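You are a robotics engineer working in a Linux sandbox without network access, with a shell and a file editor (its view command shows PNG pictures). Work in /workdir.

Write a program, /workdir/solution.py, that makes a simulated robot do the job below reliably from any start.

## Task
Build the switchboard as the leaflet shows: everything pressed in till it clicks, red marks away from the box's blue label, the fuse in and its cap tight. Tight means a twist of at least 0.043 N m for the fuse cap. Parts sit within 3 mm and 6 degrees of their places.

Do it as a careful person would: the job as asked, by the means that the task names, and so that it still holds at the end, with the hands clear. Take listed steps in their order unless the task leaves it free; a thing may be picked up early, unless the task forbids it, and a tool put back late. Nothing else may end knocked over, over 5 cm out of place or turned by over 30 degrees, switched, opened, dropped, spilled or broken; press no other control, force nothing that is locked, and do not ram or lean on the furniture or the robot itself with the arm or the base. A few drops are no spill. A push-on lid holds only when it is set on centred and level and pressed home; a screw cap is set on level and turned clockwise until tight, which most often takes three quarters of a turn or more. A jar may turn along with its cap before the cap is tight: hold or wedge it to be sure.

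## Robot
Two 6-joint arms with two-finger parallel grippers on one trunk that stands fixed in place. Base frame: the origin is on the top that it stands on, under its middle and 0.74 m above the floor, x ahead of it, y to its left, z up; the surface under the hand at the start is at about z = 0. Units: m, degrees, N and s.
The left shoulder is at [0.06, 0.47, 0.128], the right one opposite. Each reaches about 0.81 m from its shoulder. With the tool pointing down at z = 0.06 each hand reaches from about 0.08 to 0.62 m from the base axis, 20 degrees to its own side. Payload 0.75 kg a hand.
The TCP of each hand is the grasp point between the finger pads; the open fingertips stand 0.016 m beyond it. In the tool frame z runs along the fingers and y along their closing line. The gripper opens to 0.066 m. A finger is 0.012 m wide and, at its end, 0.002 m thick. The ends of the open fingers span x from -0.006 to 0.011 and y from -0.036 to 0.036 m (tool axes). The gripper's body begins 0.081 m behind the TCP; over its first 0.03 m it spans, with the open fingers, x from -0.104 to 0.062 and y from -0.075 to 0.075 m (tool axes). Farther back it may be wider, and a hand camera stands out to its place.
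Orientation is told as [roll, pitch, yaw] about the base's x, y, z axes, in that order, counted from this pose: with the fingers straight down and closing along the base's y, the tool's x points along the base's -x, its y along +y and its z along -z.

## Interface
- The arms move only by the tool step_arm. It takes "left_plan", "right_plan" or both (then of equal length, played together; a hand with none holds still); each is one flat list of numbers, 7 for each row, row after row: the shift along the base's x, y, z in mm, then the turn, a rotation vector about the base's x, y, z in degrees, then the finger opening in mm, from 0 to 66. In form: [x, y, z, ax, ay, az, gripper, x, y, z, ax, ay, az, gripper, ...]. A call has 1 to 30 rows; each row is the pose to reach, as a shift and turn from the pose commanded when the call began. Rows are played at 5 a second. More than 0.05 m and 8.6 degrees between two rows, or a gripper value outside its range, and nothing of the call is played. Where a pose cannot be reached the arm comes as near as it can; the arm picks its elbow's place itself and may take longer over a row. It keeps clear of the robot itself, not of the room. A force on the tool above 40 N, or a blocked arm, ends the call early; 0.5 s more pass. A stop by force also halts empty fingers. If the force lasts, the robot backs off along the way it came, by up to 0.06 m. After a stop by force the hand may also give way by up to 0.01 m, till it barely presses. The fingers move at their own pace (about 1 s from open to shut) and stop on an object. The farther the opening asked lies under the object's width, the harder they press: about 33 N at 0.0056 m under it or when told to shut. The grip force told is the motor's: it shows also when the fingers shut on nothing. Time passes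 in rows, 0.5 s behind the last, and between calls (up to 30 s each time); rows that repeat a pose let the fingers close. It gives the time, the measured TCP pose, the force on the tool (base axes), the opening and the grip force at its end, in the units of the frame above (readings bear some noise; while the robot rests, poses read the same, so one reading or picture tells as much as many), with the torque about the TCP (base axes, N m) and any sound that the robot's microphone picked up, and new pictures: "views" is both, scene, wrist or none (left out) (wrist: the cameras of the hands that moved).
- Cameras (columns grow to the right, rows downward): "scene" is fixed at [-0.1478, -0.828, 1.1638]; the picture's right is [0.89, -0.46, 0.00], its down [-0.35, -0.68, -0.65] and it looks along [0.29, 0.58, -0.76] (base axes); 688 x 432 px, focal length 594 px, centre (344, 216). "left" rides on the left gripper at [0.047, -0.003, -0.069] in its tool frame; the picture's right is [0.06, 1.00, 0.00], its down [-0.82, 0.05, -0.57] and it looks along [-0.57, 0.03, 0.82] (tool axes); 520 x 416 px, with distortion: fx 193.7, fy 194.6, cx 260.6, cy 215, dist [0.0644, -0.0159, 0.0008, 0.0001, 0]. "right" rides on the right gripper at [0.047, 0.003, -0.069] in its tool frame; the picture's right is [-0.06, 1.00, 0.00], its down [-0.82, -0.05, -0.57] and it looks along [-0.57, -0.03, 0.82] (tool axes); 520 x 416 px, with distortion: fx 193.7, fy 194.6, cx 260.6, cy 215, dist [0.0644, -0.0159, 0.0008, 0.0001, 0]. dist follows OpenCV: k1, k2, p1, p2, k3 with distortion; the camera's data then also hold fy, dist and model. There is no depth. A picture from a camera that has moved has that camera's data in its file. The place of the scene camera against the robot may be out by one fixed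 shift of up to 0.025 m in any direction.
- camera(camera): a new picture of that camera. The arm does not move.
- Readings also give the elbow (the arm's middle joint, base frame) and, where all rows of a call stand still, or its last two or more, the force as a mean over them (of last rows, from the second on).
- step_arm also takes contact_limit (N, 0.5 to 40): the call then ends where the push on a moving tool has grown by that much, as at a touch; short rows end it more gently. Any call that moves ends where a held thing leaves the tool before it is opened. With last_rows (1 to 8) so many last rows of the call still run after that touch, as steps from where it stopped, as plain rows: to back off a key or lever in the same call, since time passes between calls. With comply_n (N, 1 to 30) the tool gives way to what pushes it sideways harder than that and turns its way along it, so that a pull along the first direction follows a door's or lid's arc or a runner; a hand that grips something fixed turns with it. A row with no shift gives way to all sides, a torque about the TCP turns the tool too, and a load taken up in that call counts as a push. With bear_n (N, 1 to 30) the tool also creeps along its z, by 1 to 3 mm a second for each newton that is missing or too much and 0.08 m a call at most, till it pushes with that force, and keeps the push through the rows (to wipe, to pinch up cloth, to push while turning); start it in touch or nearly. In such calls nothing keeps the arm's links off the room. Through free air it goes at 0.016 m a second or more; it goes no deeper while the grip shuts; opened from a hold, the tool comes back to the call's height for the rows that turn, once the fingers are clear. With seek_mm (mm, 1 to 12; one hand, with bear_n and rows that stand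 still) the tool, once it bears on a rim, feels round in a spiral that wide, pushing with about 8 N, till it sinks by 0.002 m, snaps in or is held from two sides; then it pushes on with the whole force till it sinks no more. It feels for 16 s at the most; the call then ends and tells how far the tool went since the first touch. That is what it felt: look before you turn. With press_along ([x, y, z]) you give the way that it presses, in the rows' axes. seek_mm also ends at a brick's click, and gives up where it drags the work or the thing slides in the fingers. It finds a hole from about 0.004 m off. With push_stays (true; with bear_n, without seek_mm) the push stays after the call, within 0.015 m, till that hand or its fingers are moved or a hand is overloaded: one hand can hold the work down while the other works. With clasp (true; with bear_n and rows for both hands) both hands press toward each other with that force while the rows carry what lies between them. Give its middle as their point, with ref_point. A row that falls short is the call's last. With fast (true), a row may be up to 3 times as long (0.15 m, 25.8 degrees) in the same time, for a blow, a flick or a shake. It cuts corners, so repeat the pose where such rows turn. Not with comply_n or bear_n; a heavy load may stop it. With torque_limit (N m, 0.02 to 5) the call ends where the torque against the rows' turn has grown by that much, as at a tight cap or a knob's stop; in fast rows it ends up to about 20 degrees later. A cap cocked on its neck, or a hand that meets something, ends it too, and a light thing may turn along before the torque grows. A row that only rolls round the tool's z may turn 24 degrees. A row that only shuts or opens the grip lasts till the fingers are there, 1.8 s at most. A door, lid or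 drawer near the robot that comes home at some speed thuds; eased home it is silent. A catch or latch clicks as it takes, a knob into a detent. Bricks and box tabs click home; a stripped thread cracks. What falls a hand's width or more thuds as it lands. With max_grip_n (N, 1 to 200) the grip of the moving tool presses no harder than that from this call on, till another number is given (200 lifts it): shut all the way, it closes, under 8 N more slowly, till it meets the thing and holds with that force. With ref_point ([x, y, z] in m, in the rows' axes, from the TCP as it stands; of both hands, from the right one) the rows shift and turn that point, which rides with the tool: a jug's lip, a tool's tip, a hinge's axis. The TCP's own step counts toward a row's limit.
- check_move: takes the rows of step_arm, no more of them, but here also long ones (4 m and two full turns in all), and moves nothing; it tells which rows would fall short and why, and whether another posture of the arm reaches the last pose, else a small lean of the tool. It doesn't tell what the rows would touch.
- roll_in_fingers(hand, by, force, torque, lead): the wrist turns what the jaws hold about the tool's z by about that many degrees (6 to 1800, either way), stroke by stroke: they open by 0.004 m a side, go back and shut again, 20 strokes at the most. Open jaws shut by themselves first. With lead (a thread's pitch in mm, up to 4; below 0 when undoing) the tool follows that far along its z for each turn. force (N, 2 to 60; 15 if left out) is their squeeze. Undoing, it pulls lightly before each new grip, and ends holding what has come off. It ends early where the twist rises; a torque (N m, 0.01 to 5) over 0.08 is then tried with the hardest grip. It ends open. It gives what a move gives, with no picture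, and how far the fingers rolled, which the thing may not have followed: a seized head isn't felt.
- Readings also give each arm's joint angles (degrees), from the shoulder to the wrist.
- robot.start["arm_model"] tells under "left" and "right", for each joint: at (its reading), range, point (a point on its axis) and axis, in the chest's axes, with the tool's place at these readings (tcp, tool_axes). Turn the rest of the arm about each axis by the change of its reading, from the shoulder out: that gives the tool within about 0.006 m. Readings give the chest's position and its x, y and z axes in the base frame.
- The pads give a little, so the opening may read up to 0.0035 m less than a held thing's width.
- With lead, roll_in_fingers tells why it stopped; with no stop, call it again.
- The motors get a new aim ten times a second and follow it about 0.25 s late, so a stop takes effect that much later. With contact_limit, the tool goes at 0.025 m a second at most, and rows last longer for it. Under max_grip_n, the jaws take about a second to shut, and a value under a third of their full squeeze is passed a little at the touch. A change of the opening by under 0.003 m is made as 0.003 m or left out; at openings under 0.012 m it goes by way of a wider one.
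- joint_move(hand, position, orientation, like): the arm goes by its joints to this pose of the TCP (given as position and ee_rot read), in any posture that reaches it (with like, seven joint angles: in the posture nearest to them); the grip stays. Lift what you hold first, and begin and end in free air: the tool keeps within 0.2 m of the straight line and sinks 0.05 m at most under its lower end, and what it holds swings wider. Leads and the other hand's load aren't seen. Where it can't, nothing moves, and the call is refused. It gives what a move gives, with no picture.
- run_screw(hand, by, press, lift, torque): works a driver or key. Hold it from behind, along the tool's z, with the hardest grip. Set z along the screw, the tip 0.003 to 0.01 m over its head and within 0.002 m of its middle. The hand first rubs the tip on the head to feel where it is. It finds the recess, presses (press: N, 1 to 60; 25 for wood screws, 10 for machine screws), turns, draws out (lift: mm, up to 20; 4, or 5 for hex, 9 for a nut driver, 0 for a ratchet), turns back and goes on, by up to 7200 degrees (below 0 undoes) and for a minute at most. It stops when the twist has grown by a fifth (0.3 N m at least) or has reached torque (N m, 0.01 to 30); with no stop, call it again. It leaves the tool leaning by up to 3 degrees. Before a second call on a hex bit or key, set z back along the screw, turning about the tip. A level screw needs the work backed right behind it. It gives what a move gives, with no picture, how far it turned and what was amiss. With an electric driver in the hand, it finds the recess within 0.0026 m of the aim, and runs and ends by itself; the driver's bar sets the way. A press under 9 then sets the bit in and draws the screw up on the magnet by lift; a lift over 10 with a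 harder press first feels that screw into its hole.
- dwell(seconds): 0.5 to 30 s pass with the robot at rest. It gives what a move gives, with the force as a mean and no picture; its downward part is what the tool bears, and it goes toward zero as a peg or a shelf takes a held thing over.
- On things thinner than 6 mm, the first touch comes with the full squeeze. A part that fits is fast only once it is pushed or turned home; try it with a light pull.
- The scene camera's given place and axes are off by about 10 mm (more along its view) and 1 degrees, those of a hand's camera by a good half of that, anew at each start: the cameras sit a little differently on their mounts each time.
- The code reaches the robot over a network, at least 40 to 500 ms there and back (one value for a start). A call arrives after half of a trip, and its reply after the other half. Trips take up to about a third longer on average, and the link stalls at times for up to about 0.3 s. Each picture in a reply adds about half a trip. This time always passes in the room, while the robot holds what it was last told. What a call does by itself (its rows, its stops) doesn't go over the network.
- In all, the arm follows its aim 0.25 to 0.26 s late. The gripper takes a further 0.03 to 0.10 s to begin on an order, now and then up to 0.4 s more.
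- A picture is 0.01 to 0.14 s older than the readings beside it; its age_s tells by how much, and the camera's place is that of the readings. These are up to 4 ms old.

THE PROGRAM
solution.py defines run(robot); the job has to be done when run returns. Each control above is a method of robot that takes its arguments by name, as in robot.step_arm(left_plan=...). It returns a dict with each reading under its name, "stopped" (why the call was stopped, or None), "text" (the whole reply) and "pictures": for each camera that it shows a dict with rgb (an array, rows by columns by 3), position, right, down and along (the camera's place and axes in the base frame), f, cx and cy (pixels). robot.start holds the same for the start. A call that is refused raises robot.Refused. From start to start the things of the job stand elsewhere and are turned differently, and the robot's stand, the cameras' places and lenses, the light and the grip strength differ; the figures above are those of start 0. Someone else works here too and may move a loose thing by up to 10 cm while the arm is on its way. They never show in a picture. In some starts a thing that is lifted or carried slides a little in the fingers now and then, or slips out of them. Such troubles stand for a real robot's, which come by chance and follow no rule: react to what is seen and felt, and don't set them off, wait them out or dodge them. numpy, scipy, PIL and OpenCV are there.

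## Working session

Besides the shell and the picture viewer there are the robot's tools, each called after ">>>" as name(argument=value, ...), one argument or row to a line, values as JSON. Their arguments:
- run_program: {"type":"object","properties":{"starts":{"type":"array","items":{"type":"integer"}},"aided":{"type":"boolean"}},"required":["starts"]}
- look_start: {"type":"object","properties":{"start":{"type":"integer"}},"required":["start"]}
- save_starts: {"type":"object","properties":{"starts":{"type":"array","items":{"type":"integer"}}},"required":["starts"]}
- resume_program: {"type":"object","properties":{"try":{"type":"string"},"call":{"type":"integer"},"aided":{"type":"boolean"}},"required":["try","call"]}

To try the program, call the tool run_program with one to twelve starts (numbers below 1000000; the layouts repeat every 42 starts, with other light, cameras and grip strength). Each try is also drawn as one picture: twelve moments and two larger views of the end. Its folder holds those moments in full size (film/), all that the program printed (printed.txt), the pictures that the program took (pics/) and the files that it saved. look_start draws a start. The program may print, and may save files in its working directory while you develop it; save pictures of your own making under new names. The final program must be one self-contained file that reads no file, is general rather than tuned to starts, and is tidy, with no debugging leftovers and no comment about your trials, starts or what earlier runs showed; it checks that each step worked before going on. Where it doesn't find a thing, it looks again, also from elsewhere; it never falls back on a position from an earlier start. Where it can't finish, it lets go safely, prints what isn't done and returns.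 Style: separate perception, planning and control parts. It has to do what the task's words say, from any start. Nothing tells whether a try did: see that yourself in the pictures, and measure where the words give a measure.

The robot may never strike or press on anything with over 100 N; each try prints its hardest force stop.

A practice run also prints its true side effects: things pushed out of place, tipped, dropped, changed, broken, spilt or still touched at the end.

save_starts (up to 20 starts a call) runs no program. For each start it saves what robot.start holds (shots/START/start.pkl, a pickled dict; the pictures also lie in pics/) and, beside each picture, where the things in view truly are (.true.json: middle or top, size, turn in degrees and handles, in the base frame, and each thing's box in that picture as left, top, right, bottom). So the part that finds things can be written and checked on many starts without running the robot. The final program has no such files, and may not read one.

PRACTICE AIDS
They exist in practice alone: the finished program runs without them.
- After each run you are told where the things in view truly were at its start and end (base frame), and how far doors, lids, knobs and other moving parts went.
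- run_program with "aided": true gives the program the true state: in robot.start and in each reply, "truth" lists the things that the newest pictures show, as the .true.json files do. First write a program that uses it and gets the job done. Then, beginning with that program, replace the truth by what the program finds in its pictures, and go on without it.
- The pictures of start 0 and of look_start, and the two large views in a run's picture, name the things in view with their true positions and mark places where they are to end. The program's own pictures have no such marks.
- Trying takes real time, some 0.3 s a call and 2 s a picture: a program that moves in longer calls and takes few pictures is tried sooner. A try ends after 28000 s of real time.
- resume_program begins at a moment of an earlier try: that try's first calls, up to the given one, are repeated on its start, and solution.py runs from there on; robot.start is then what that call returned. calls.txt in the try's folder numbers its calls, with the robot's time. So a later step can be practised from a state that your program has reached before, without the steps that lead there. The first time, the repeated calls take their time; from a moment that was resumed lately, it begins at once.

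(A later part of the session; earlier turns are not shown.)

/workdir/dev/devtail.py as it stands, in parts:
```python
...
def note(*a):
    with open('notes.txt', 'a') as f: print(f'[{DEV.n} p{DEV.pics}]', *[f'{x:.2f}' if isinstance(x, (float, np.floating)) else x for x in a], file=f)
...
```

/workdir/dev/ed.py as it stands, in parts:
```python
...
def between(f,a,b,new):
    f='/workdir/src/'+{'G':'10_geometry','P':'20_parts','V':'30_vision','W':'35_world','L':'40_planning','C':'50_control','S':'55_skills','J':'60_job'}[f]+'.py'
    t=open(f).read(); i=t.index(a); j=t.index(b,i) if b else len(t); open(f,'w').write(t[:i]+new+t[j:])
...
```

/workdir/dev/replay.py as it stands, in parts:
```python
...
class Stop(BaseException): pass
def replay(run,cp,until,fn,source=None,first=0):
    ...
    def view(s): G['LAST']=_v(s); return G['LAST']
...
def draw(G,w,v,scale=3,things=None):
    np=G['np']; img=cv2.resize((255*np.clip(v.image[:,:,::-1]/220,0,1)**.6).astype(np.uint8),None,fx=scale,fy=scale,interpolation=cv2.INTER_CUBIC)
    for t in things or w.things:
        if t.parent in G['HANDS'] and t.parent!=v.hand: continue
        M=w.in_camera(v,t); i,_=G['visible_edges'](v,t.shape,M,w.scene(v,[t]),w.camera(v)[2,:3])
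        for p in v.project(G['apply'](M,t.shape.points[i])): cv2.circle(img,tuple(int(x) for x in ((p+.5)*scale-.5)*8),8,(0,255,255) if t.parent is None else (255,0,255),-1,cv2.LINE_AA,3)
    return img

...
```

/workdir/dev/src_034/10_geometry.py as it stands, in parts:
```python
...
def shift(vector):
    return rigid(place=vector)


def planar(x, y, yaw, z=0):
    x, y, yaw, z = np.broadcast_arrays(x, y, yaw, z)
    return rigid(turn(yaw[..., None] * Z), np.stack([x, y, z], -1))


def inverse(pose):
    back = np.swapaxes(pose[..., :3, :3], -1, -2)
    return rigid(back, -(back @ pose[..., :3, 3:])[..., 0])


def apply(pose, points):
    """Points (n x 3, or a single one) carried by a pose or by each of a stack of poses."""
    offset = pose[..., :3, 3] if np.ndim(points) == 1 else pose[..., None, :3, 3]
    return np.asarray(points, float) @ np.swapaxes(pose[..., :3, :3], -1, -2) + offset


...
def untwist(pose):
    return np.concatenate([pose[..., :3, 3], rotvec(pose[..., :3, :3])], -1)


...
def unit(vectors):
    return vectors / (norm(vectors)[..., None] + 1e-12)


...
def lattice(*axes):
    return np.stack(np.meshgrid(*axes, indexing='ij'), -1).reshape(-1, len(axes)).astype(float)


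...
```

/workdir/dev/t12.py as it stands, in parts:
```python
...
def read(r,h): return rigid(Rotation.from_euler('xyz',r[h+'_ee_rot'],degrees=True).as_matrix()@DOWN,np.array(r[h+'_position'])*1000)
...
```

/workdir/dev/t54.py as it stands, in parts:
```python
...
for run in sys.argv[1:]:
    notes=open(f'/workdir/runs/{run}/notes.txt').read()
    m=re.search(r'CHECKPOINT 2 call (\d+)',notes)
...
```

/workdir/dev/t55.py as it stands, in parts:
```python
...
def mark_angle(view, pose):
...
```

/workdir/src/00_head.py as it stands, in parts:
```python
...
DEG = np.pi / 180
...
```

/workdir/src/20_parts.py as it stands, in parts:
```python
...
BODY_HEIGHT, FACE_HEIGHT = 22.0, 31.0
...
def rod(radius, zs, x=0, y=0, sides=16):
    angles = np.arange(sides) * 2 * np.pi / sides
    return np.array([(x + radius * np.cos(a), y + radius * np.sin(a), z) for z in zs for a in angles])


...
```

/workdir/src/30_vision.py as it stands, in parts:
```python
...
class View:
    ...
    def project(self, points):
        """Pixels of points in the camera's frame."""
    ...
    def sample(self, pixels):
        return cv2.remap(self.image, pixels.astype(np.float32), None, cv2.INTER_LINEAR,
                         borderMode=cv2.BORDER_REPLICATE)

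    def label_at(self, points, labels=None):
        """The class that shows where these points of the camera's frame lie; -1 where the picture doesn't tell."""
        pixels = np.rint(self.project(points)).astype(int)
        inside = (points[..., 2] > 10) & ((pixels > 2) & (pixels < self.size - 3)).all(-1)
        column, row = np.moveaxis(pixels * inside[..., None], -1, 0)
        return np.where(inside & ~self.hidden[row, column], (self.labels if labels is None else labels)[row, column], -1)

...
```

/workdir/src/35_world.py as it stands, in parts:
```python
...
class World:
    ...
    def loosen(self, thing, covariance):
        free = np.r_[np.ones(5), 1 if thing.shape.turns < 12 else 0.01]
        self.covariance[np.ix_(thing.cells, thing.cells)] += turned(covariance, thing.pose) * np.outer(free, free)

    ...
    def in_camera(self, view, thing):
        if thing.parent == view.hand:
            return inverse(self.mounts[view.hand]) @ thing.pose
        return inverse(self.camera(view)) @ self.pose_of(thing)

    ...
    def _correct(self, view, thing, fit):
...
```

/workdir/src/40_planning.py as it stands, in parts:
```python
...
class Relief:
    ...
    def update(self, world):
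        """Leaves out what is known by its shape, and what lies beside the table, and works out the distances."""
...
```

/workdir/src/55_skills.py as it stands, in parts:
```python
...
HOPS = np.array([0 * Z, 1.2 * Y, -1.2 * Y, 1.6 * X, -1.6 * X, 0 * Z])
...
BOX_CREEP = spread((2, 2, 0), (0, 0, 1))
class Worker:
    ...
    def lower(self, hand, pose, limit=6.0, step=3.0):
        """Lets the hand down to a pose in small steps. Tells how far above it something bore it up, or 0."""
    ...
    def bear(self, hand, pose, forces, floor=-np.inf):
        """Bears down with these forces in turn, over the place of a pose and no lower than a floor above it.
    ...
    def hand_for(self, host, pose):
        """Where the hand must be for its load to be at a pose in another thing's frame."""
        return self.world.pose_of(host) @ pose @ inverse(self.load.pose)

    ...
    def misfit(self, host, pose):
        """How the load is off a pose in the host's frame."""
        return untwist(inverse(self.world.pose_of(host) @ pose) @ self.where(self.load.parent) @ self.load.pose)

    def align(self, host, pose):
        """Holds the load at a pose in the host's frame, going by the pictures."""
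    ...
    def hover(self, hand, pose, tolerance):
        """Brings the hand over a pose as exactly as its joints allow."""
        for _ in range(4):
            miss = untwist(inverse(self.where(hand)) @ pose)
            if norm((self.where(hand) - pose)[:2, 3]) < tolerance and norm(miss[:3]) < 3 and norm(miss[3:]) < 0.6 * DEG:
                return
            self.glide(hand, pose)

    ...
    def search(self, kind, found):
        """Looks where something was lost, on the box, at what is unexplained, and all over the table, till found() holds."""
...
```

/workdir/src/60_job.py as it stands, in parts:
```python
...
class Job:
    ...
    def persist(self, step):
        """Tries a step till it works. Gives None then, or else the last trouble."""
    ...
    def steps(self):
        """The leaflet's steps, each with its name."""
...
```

```bash
cd /workdir && sed -n 260,420p src/30_vision.py
```

```text
def match_template(view, labels, camera, shape, rest, seed, span):
    """The pose near a seed, resting so on the table, that explains the most pixels, and the area it explains."""
    corners = apply(rest, shape.corners)
    height, radius = corners[:, 2].max() * 0.85, norm(corners[:, :2]).max()
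    cell = max(1.2, radius / 22)
    slant = norm(seed[:2] - camera[:2, 3]) / max(camera[2, 3] - height, 20)
    inner = int((radius + height * min(slant, 1.5)) / cell) + 1
    outer = inner + int(span / cell) + 1
    steps = np.arange(-outer, outer + 1) * cell
    ground = lattice(steps + seed[0], steps + seed[1], [height]).reshape(len(steps), len(steps), 3)
    seen = view.label_at(apply(inverse(camera), ground), labels)
    evidence = {c: np.where(seen < 0, np.float32(-0.1), SUPPORT[c, seen]) for c in set(shape.classes)}
    core = slice(outer - inner, outer + inner + 1)
    rays = ground[core, core].reshape(-1, 3) - camera[:3, 3]
    near = np.flatnonzero(norm(np.cross(unit(rays), np.r_[seed[:2], height / 2] - camera[:3, 3])) < shape.radius + 4)
    turns = shape.turns if rest[2, 2] > 0.99 else 1
    best = (-np.inf, None)
    for yaw in np.arange(0, 2 * np.pi / turns, min(15 * DEG, 7 / radius)):
        pose = planar(seed[0], seed[1], yaw) @ rest
        depth, solid, _ = shape.cast(apply(inverse(pose), camera[:3, 3]), rays[near] @ pose[:3, :3])
        template = np.full(len(rays), -1)
        template[near] = np.where(np.isfinite(depth), shape.classes[solid], -1)
        template = template.reshape(2 * inner + 1, -1)
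        worth = sum(cv2.matchTemplate(e, (template == c).astype(np.float32), cv2.TM_CCORR) for c, e in evidence.items())
        if worth.max() * cell ** 2 > best[0]:
            offset = (np.array(np.unravel_index(worth.argmax(), worth.shape)) - (outer - inner)) * cell
            best = worth.max() * cell ** 2, shift(np.r_[offset, 0]) @ pose
    return best


class Backdrop:
    """A picture held against the known things: how far each pixel speaks for a paint in front of them instead."""

    def __init__(self, view, camera, scene):
        self.view, self.eye, self.back, free = view, camera[:3, 3], inverse(camera), ~view.hidden.ravel()
        self.depth, _, _, colour, normal = render(scene, view.rays(np.indices(view.labels.shape).reshape(2, -1)[::-1].T))
        surface = 2 * colour.sum(1) + (normal @ camera[2, :3] > 0.7)
        seen, odd = np.reshape(tones(view.image), (3, -1)).T, np.zeros(len(free))

        def oddness(misses):
            return np.minimum(0.5 * (misses ** 2).sum(1), 3)
        for number in np.unique(surface[free]):
            misses = seen[free & (surface == number)] - np.median(seen[free & (surface == number)], 0)
            odd[free & (surface == number)] = oddness(misses / (1.5 * np.median(np.abs(misses), 0) + (0.08, 0.04, 0.04)))
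        weight = free * np.where(ndimage.morphological_gradient(surface.reshape(view.labels.shape), 3).ravel(), 0.3, 1)
        self.gain = np.zeros((GREEN + 1, 2, len(free)), np.float32)
        for paint, (*means, scatter) in PAINT_TONES.items():
            self.gain[paint] = [weight * (odd - oddness((seen - mean) / scatter)) for mean in means]

    def evidence(self, points, classes, on_top):
        """How far the picture speaks for paints of these classes at these points."""
        points = apply(self.back, points)
        pixels = np.rint(self.view.project(points)).astype(int)
        inside = ((pixels >= 0) & (pixels < self.view.size)).all(-1)
        cells = (pixels[..., 1] * self.view.size[0] + pixels[..., 0]) * inside
        return self.gain[classes, on_top, cells] * (inside & (points[..., 2] < self.depth[cells] + 2))


def fit_to_backdrops(backdrops, shape, places, gaps, random):
    """The poses, however tilted and near one of these places, that the pictures agree on best, and their worths."""
    points, normals, classes = shape.surface(random)

    def agreed(each):
        return (np.sum(each, 0) - np.max(each, 0) / 2) / (len(each) - 0.5)

    def worth(poses, count):
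        placed, outward = apply(poses, points[:count]), normals[:count] @ np.swapaxes(poses[:, :3, :3], 1, 2)
        on_top = (outward[..., 2] > 0.6).astype(int)
        seen = [(backdrop.evidence(placed, classes[:count], on_top) * (outward * unit(backdrop.eye - placed)).sum(-1).clip(0)).mean(1)
                for backdrop in backdrops]
        room = gaps(placed - 2 * outward)
        sunk, afloat = np.clip(-room, 0, 2).mean(1), np.maximum(room.min(1) - 100 / count - 3, 0)
        return 4 * agreed(seen) - min(count / 40, 4) * sunk - afloat / 20

    def worths(poses, count):
        return np.concatenate([worth(some, count) for some in np.array_split(poses.reshape(-1, 4, 4), poses.size * count // 10 ** 6 + 1)])

    anchors = random.integers(len(points), size=len(places))
    best = np.argsort(-agreed([backdrop.evidence(places, classes[anchors], 1) for backdrop in backdrops]))[:400]
    best = np.repeat(best, 40)
    anchors = np.array([random.choice(np.flatnonzero(classes == paint), 40) for paint in classes[anchors[best[::40]]]]).ravel()
    tilts = random.normal(size=(len(best), 3)) * random.uniform(0, 0.6 if len(shape.rests) > 1 else 0.3, (len(best), 1))
    turns = turn(tilts) @ turn(random.uniform(0, 2 * np.pi, (len(best), 1)) * Z) @ random.choice(shape.rests, len(best))[:, :3, :3]
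    poses, centred = rigid(turns, places[best]) @ shift(-points[anchors]), shift(shape.middle)
    scores = worths(poses, 50)
    for keep, step, count in [(200, 6, 50)] * 2 + [(60, 4, 100)] * 3 + [(24, 2.5, 250)] * 4 + [(16, 1.2, 400)] * 4:
        poses = poses[np.argsort(-scores)[:keep]]
        moves = random.normal(size=(keep, 30, 6)) * random.uniform(0.2, 1, (keep, 30, 1)) * step
        moves[..., 3:] *= 1.5 / shape.radius
        moves[:, 0] = 0
        tries = poses[:, None] @ centred @ twist(moves) @ inverse(centred)
        scores = worths(tries, count).reshape(keep, -1)
        poses, scores = tries[np.arange(keep), scores.argmax(1)], scores.max(1)
    return poses, scores


def window(view, shape, pose, margin):
    """The pixels round a shape, thinned out where there are many, and the size of their grid."""
    corners = apply(pose, shape.corners)
    if corners[:, 2].max() < 15:
        return np.zeros((0, 2), int), (0, 0), 1
    pixels = view.project(corners[corners[:, 2] >= 15])
    low = np.maximum(pixels.min(0) - margin, 0).astype(int)
    high = np.minimum(pixels.max(0) + margin + 1, view.size).astype(int)
    step = 1 + int(np.sqrt(np.prod(np.maximum(high - low, 0))) / 90)
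    columns, rows = (np.arange(a, b, step) for a, b in zip(low, high))
    return lattice(rows, columns)[:, ::-1].astype(int), (len(rows), len(columns)), step


class Likeness:
    """How well the pixels' classes bear out a shape at a pose, among other shapes.

    shown: the share of it that is in view; inside: the share of that which has the right class; bare: the
    share that shows the table instead; around: the share of its surround that shows the table or the others.
    """

    def __init__(self, view, shape, pose, others):
        self.shown = self.inside = self.bare = self.around = self.area = 0.0
        pixels, size, step = window(view, shape, pose, 6)
        if not len(pixels):
            return
        rays = view.rays(pixels)
        _, item, expected, _, _ = render([(shape, pose), *others], rays)
        whole = render([(shape, pose)], rays)[1] == 0
        seen, free = view.labels[pixels[:, 1], pixels[:, 0]], ~view.hidden[pixels[:, 1], pixels[:, 0]]
        mine = (item == 0) & free
        ring = ndimage.binary_dilation(whole.reshape(size), iterations=max(2, 5 // step))
        ring = (ring & ~ndimage.binary_dilation(whole.reshape(size))).ravel() & free
        if mine.any() and ring.any():
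            framed = view.project(apply(pose, shape.points))
            self.shown = mine.sum() / whole.sum() * ((framed > 0) & (framed < view.size)).all(1).mean()
            self.inside, self.bare = np.mean(SUPPORT[expected[mine], seen[mine]] > 0.5), np.mean(seen[mine] == TABLE)
            self.around = np.mean((seen[ring] == TABLE) | (item[ring] > 0))
            self.area = mine.sum() * step ** 2


def variant_support(view, variants, others):
    """For each of several (shape, pose) pairs with one outline, how well its face's markings match the picture."""
    pixels, size, step = window(view, *variants[0], 4)
    rays = view.rays(pixels)
    drawn = [render([variant], rays) for variant in variants]
    solid = np.all([depth < np.inf for depth, *_ in drawn], 0)
    solid &= (drawn[0][0] < render(others, rays)[0]) & ~view.hidden[pixels[:, 1], pixels[:, 0]]
    face = np.any([normal @ pose[:3, 2] > 0.9 for (*_, normal), (_, pose) in zip(drawn, variants)], 0)
    telling = ndimage.binary_erosion((solid & face).reshape(size))
    if telling.sum() < 20:
        return np.zeros(len(variants))

    def logs(colours, blur):
        return np.log(cv2.GaussianBlur(colours.reshape(*size, 3).astype(np.float32), (0, 0), blur) + 15)[telling]
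    seen = logs(view.image[pixels[:, 1], pixels[:, 0]], 0.6)
    misses = np.array([logs(colour, 0.6 + 0.5 / step) - seen for _, _, _, colour, _ in drawn])
    plain = np.ptp(misses, axis=0).max(1)
    misses -= np.median(misses[0, plain <= np.percentile(plain, 20) + 0.02], 0).clip(-0.9, 0.9).mean()
    misses -= np.median(misses, 1, keepdims=True).clip(-0.08, 0.08)
    costs = 0.5 * misses.mean(2) ** 2 + 6 * misses.var(2)
    return -8 * step ** 2 * np.minimum(costs, 0.5).sum(1)
```

```bash
cd /workdir && cat > dev/t56.py <<'E'
# the fuse in the hand, as pictured and as thought
from replay import *
import numpy as np,glob,re
rows=[]
for run in sys.argv[1:]:
    notes=open(f'/workdir/runs/{run}/notes.txt').read()
    m=re.search(r'CHECKPOINT 1 call (\d+)',notes)
    ims=[]
    def fn(job,G):
        _m=G['World'].track
        def meas(s,view,thing,*a,**k):
            def crop():
                im=draw(G,s,view,4,[thing]); raw=cv2.resize((255*np.clip(view.image[:,:,::-1]/220,0,1)**.6).astype(np.uint8),None,fx=4,fy=4,interpolation=cv2.INTER_CUBIC)
                c=(view.project(G['apply'](s.in_camera(view,thing),np.array([0,0,18.])))*4).astype(int)
                return [cv2.getRectSubPix(i,(180,300),(float(c[0]),float(c[1]))) for i in (raw,im)]
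            if thing.kind=='fuse':
                a_=crop()
            r=_m(s,view,thing,*a,**k)
            if thing.kind=='fuse':
                im=np.hstack(a_[1:]); cv2.putText(im,f"{G['DEV'].n} {int(r)}",(2,15),0,.5,(0,0,255)); ims.append(im)
            return r
        G['World'].track=meas
        if '_state' in G: G['_state']['done'].update(range(99))
        job.worker.troubles=G['Trouble'],
        job.persist(list(job.steps())[13][1])
    try: replay(run,'2',int(m.group(1)),fn)
    except Exception as e: print(run,repr(e))
    ims=ims[:8]; ims+=[np.zeros_like(ims[0])]*(8-len(ims)); rows.append(np.hstack(ims))
cv2.imwrite('m1.png',np.vstack(rows[:7]))
E
python dev/t56.py 039_start229 039_start234 039_start219 2>&1 | tail
```

```text
(no output)
```

View /workdir/m1.png

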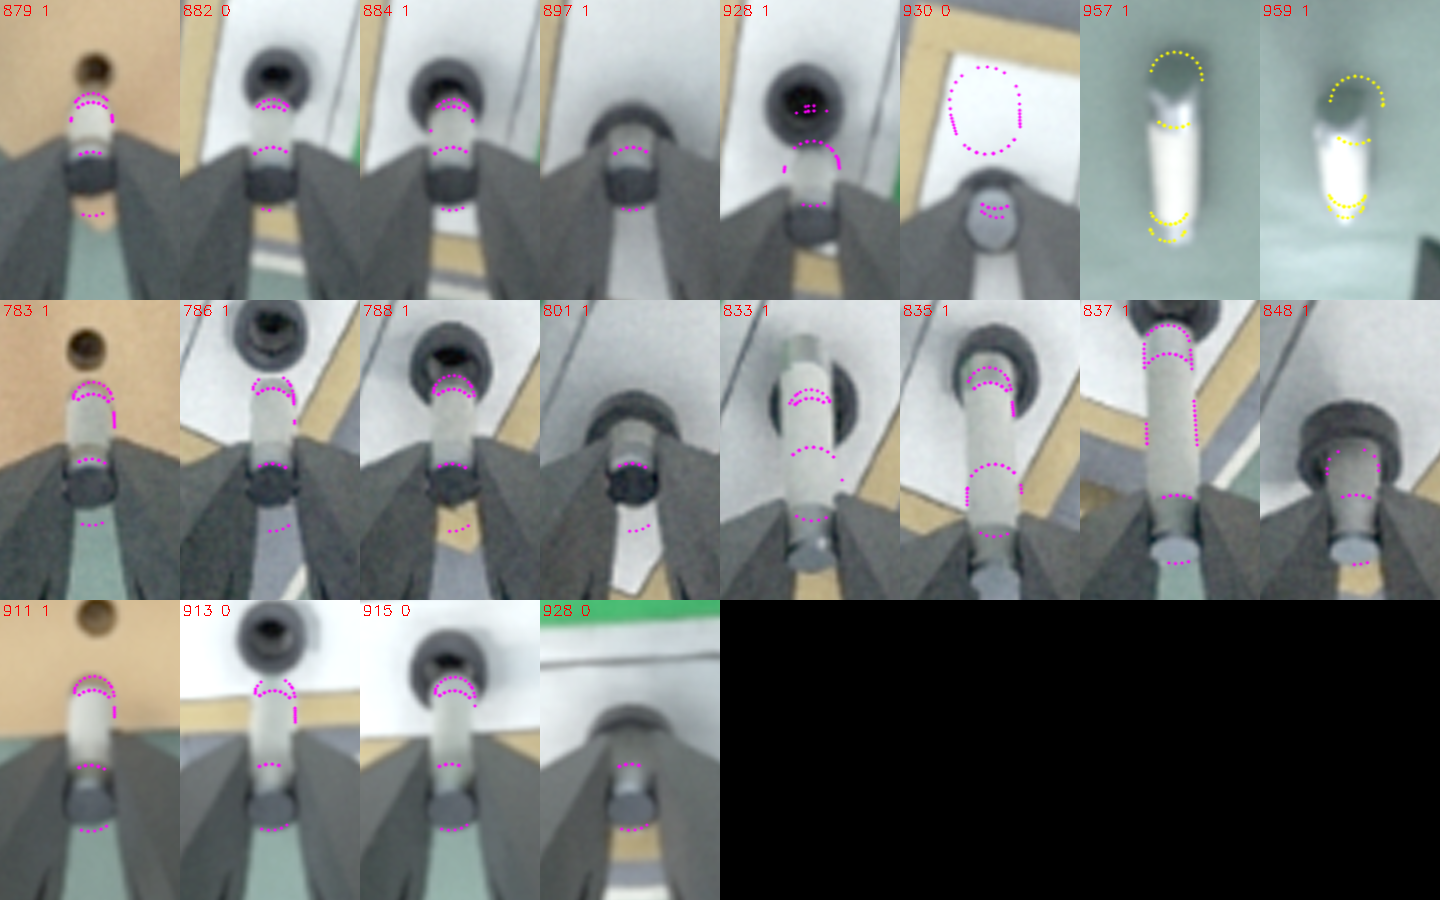

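```bash
cd /workdir && dev/e <<'E'
sub(V,'''def find_mount(views):''','''def mark_angle(view, pose):
    """How far the knob's red mark runs askew of where this pose in the camera's frame has it, or None."""
    along, across = np.arange(2.5, 10.6, 0.5), np.arange(-6, 6.1, 0.2)
    points = apply(pose, lattice(along, across, [KNOB_HEIGHT])[:, (1, 0, 2)]).reshape(len(along), len(across), 3)
    redness = cv2.blur(view.sample(view.project(points)) @ np.float32([1, -0.5, -0.5]), (5, 1))
    redness -= np.median(redness)
    peaks = redness.max(1)
    weights = np.maximum(redness - 0.35 * peaks[:, None], 1e-6)
    rows = (peaks > max(0.7 * peaks.max(), 20)) & (view.label_at(points[:, np.abs(across) < 1.5]) >= 0).all(1)
    if rows.sum() > 9 and unit(points[0, 0]) @ pose[:3, 2] < -0.3:
        return -np.arctan(np.polyfit(along[rows], (weights @ across / weights.sum(1))[rows], 1)[0])


def find_mount(views):''')
sub(V,'''            reach = max(3, reach / 2.2)
''','''            reach = max(3, reach / 2.2)

    def turn_by(self, angle, doubt=0.7 * DEG):
        """Puts another measurement of the turn about the shape's axis in place of the edges' own."""
        self.pose = self.pose @ planar(0, 0, angle)
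        self.information[5] = self.information[:, 5] = self.pull[5] = 0
        self.information[5, 5] = doubt ** -2
''')
sub(P,"BODY_HEIGHT, FACE_HEIGHT = 22.0, 31.0","BODY_HEIGHT, FACE_HEIGHT, KNOB_HEIGHT = 22.0, 31.0, 16.0")
sub(P,"rod(12.4, (0.1, 16))","rod(12.4, (0.1, KNOB_HEIGHT))")
sub(J,"'knob': [(0, 0, 16)]}","'knob': [(0, 0, KNOB_HEIGHT)]}")
sub(W,'''        if found:
            self._correct(view, thing, fit)
''','''        if found:
            askew = mark_angle(view, fit.pose) if thing.kind == 'knob' else None
            if askew is not None:
                note('   mark', askew / DEG, untwist(inverse(self.in_camera(view, thing)) @ fit.pose)[5] / DEG + askew / DEG)  #D
                fit.turn_by(askew)
            self._correct(view, thing, fit)
''')
between(S,"        for hop in lead_in * HOPS:","            if self.misfit(host, goal)[2] < entry - 3.5:",'''        for hop in lead_in * HOPS:
            self.align(host, shift((entry + 5) * Z) @ goal)
            pose = self.hand_for(host, shift(hop) @ goal)
            self.hover(hand, shift((entry + 4) * Z) @ pose, 0.6)
            if self.lower(hand, pose) > 1:
                self.bear(hand, pose, forces[:2], 1)
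            elif not forces:
                return 0
            note('  insert', hop, self.misfit(host, goal) / [1, 1, 1, DEG, DEG, DEG])  #D
            self.world.loosen(self.world.box, BOX_CREEP / 4)
''')
E
sed -n '/def insert/,/def turn_cap/p' src/55_skills.py; grep -h "SEATED cap\|^.*inserted" runs/039_start216/notes.txt | tail -3; for r in runs/039_*; do awk '/CHECKPOINT 1 /{f=1} f&&/insert|borne/{print}' $r/notes.txt | head -4; done | cut -c1-120
```

```text
    def insert(self, host, goal, entry, forces=(), lead_in=1.0):
        """Lets the load down into its place, whose mouth it meets so far above the goal, and tells how far above
        the goal it has come to rest. Where it is borne up at the mouth, it tries close by.

        Of the forces, the first two may be used at the mouth and the others farther in.
        """
        hand = self.load.parent
        for hop in lead_in * HOPS:
            self.align(host, shift((entry + 5) * Z) @ goal)
            pose = self.hand_for(host, shift(hop) @ goal)
            self.hover(hand, shift((entry + 4) * Z) @ pose, 0.6)
            if self.lower(hand, pose) > 1:
                self.bear(hand, pose, forces[:2], 1)
            elif not forces:
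                return 0
            note('  insert', hop, self.misfit(host, goal) / [1, 1, 1, DEG, DEG, DEG])  #D
            self.world.loosen(self.world.box, BOX_CREEP / 4)
            if self.misfit(host, goal)[2] < entry - 3.5:
                self.bear(hand, self.hand_for(host, goal @ shift(self.misfit(host, goal)[:3] * (1, 1, 0))), forces[2:], 1)
                self.world.loosen(self.world.box, BOX_CREEP)
                self.look(hand)
                miss = self.misfit(host, goal)
                note('  inserted', miss / [1, 1, 1, DEG, DEG, DEG])  #D
                if norm(miss[:2]) < 2.5 and miss[2] < entry - (5.5 if norm(miss[3:]) < 6 * DEG else 17):
                    return miss[2]
            self.rise(hand, entry + 5 - self.misfit(host, goal)[2])
        raise Trouble(f'the {self.load.kind} did not go into its place')

    def turn_cap(self, axis, steps, twists):
[841 p178]   inserted [-0.64  0.15 -0.21  0.01 -0.02  0.06]
[872 p186]   inserted [-0.5  -0.61  0.79 -0.03  0.    0.34]
[1036 p198]   SEATED cap 728 [ 0.02  0.03 -0.18 -0.06  0.06 -0.  ]
[880 p192]   insert [0. 0. 0.] [ 0.38 -0.96  0.21  0.1  -0.12 -0.17]
[881 p193]   inserted [ 0.17 -0.68 -0.02  0.04 -0.06 -0.02]
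[870 p185]    borne 0.83 [-0.6  0.   7.9]
[871 p185]   insert [0. 0. 0.] [ 0.09 -1.4   0.83  0.05  0.05  0.22]
[872 p186]   inserted [-0.5  -0.61  0.79 -0.03  0.    0.34]
[968 p212]   insert [0. 0. 0.] [ 0.05 -0.32  2.02  0.31  0.16  0.02]
[969 p213]   inserted [-0.23 -0.58  1.74  0.22  0.13 -0.01]
[885 p193]    borne 1.16 [ 0.  -0.3  7. ]
[886 p193]   insert [0. 0. 0.] [0.07 0.44 1.19 0.07 0.2  0.26]
[887 p194]   inserted [-0.25  0.32  1.14  0.05  0.18  0.19]
[977 p213]    borne 0.94 [-0.6 -0.8  7.5]
[978 p213]   insert [0. 0. 0.] [ 0.04  0.47  0.95  0.03 -0.01 -0.04]
[979 p214]   inserted [-0.32 -0.61  0.3  -3.36 -0.04 -0.03]
[804 p185]    borne 0.85 [-1.4 -2.   9. ]
[805 p185]   insert [0. 0. 0.] [ 0.49 -0.08  0.83  0.09 -0.35  0.25]
[806 p186]   inserted [ 0.25 -0.13  0.66  0.01 -0.28  0.25]
[1013 p214]   insert [0. 0. 0.] [-0.04 -0.14  4.19  0.24 -0.03  0.09]
[1014 p215]   inserted [ 0.25  0.03  4.23  0.27 -0.12  0.09]
[909 p200]    borne 0.45 [-0.7 -0.4  6.2]
[910 p200]   insert [0. 0. 0.] [-0.1   1.18  0.45  0.1   0.09 -0.2 ]
[911 p201]   inserted [-0.34  0.16  0.46  0.08  0.09 -0.37]
[886 p196]    borne 1.04 [1.5 1.5 9.5]
[887 p196]   insert [0. 0. 0.] [-0.1   0.4   1.11 -0.12  0.1  -0.19]
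[888 p197]   inserted [-0.16  0.33  0.98 -0.33  0.05 -0.28]
[826 p191]    borne 1.39 [2.5 1.9 6.1]
[827 p191]   insert [0. 0. 0.] [ 0.01 -0.31  1.33 -0.34 -0.18  0.14]
[828 p192]   inserted [-0.3  -0.15  1.5  -0.38 -0.08  0.06]
[887 p198]    borne 0.56 [ 0.2 -0.8  9.2]
[888 p198]   insert [0. 0. 0.] [ 0.47 -0.56  0.56  0.04 -0.02 -0.14]
[889 p199]   inserted [ 0.3  -0.2   0.64  0.01 -0.02 -0.18]
[1499 p311]   insert [0. 0. 0.] [14.25  2.51 -1.67  1.5  -2.61 -0.74]
[1500 p312]   inserted [14.36  2.05 -1.57  1.39 -2.55 -0.75]
[1506 p312]   insert [0.   2.16 0.  ] [11.53 -9.61 -2.43 -1.64 -2.63  0.04]
[1507 p313]   inserted [18.18 -9.17 -1.65 -0.84 -2.21  1.07]
```

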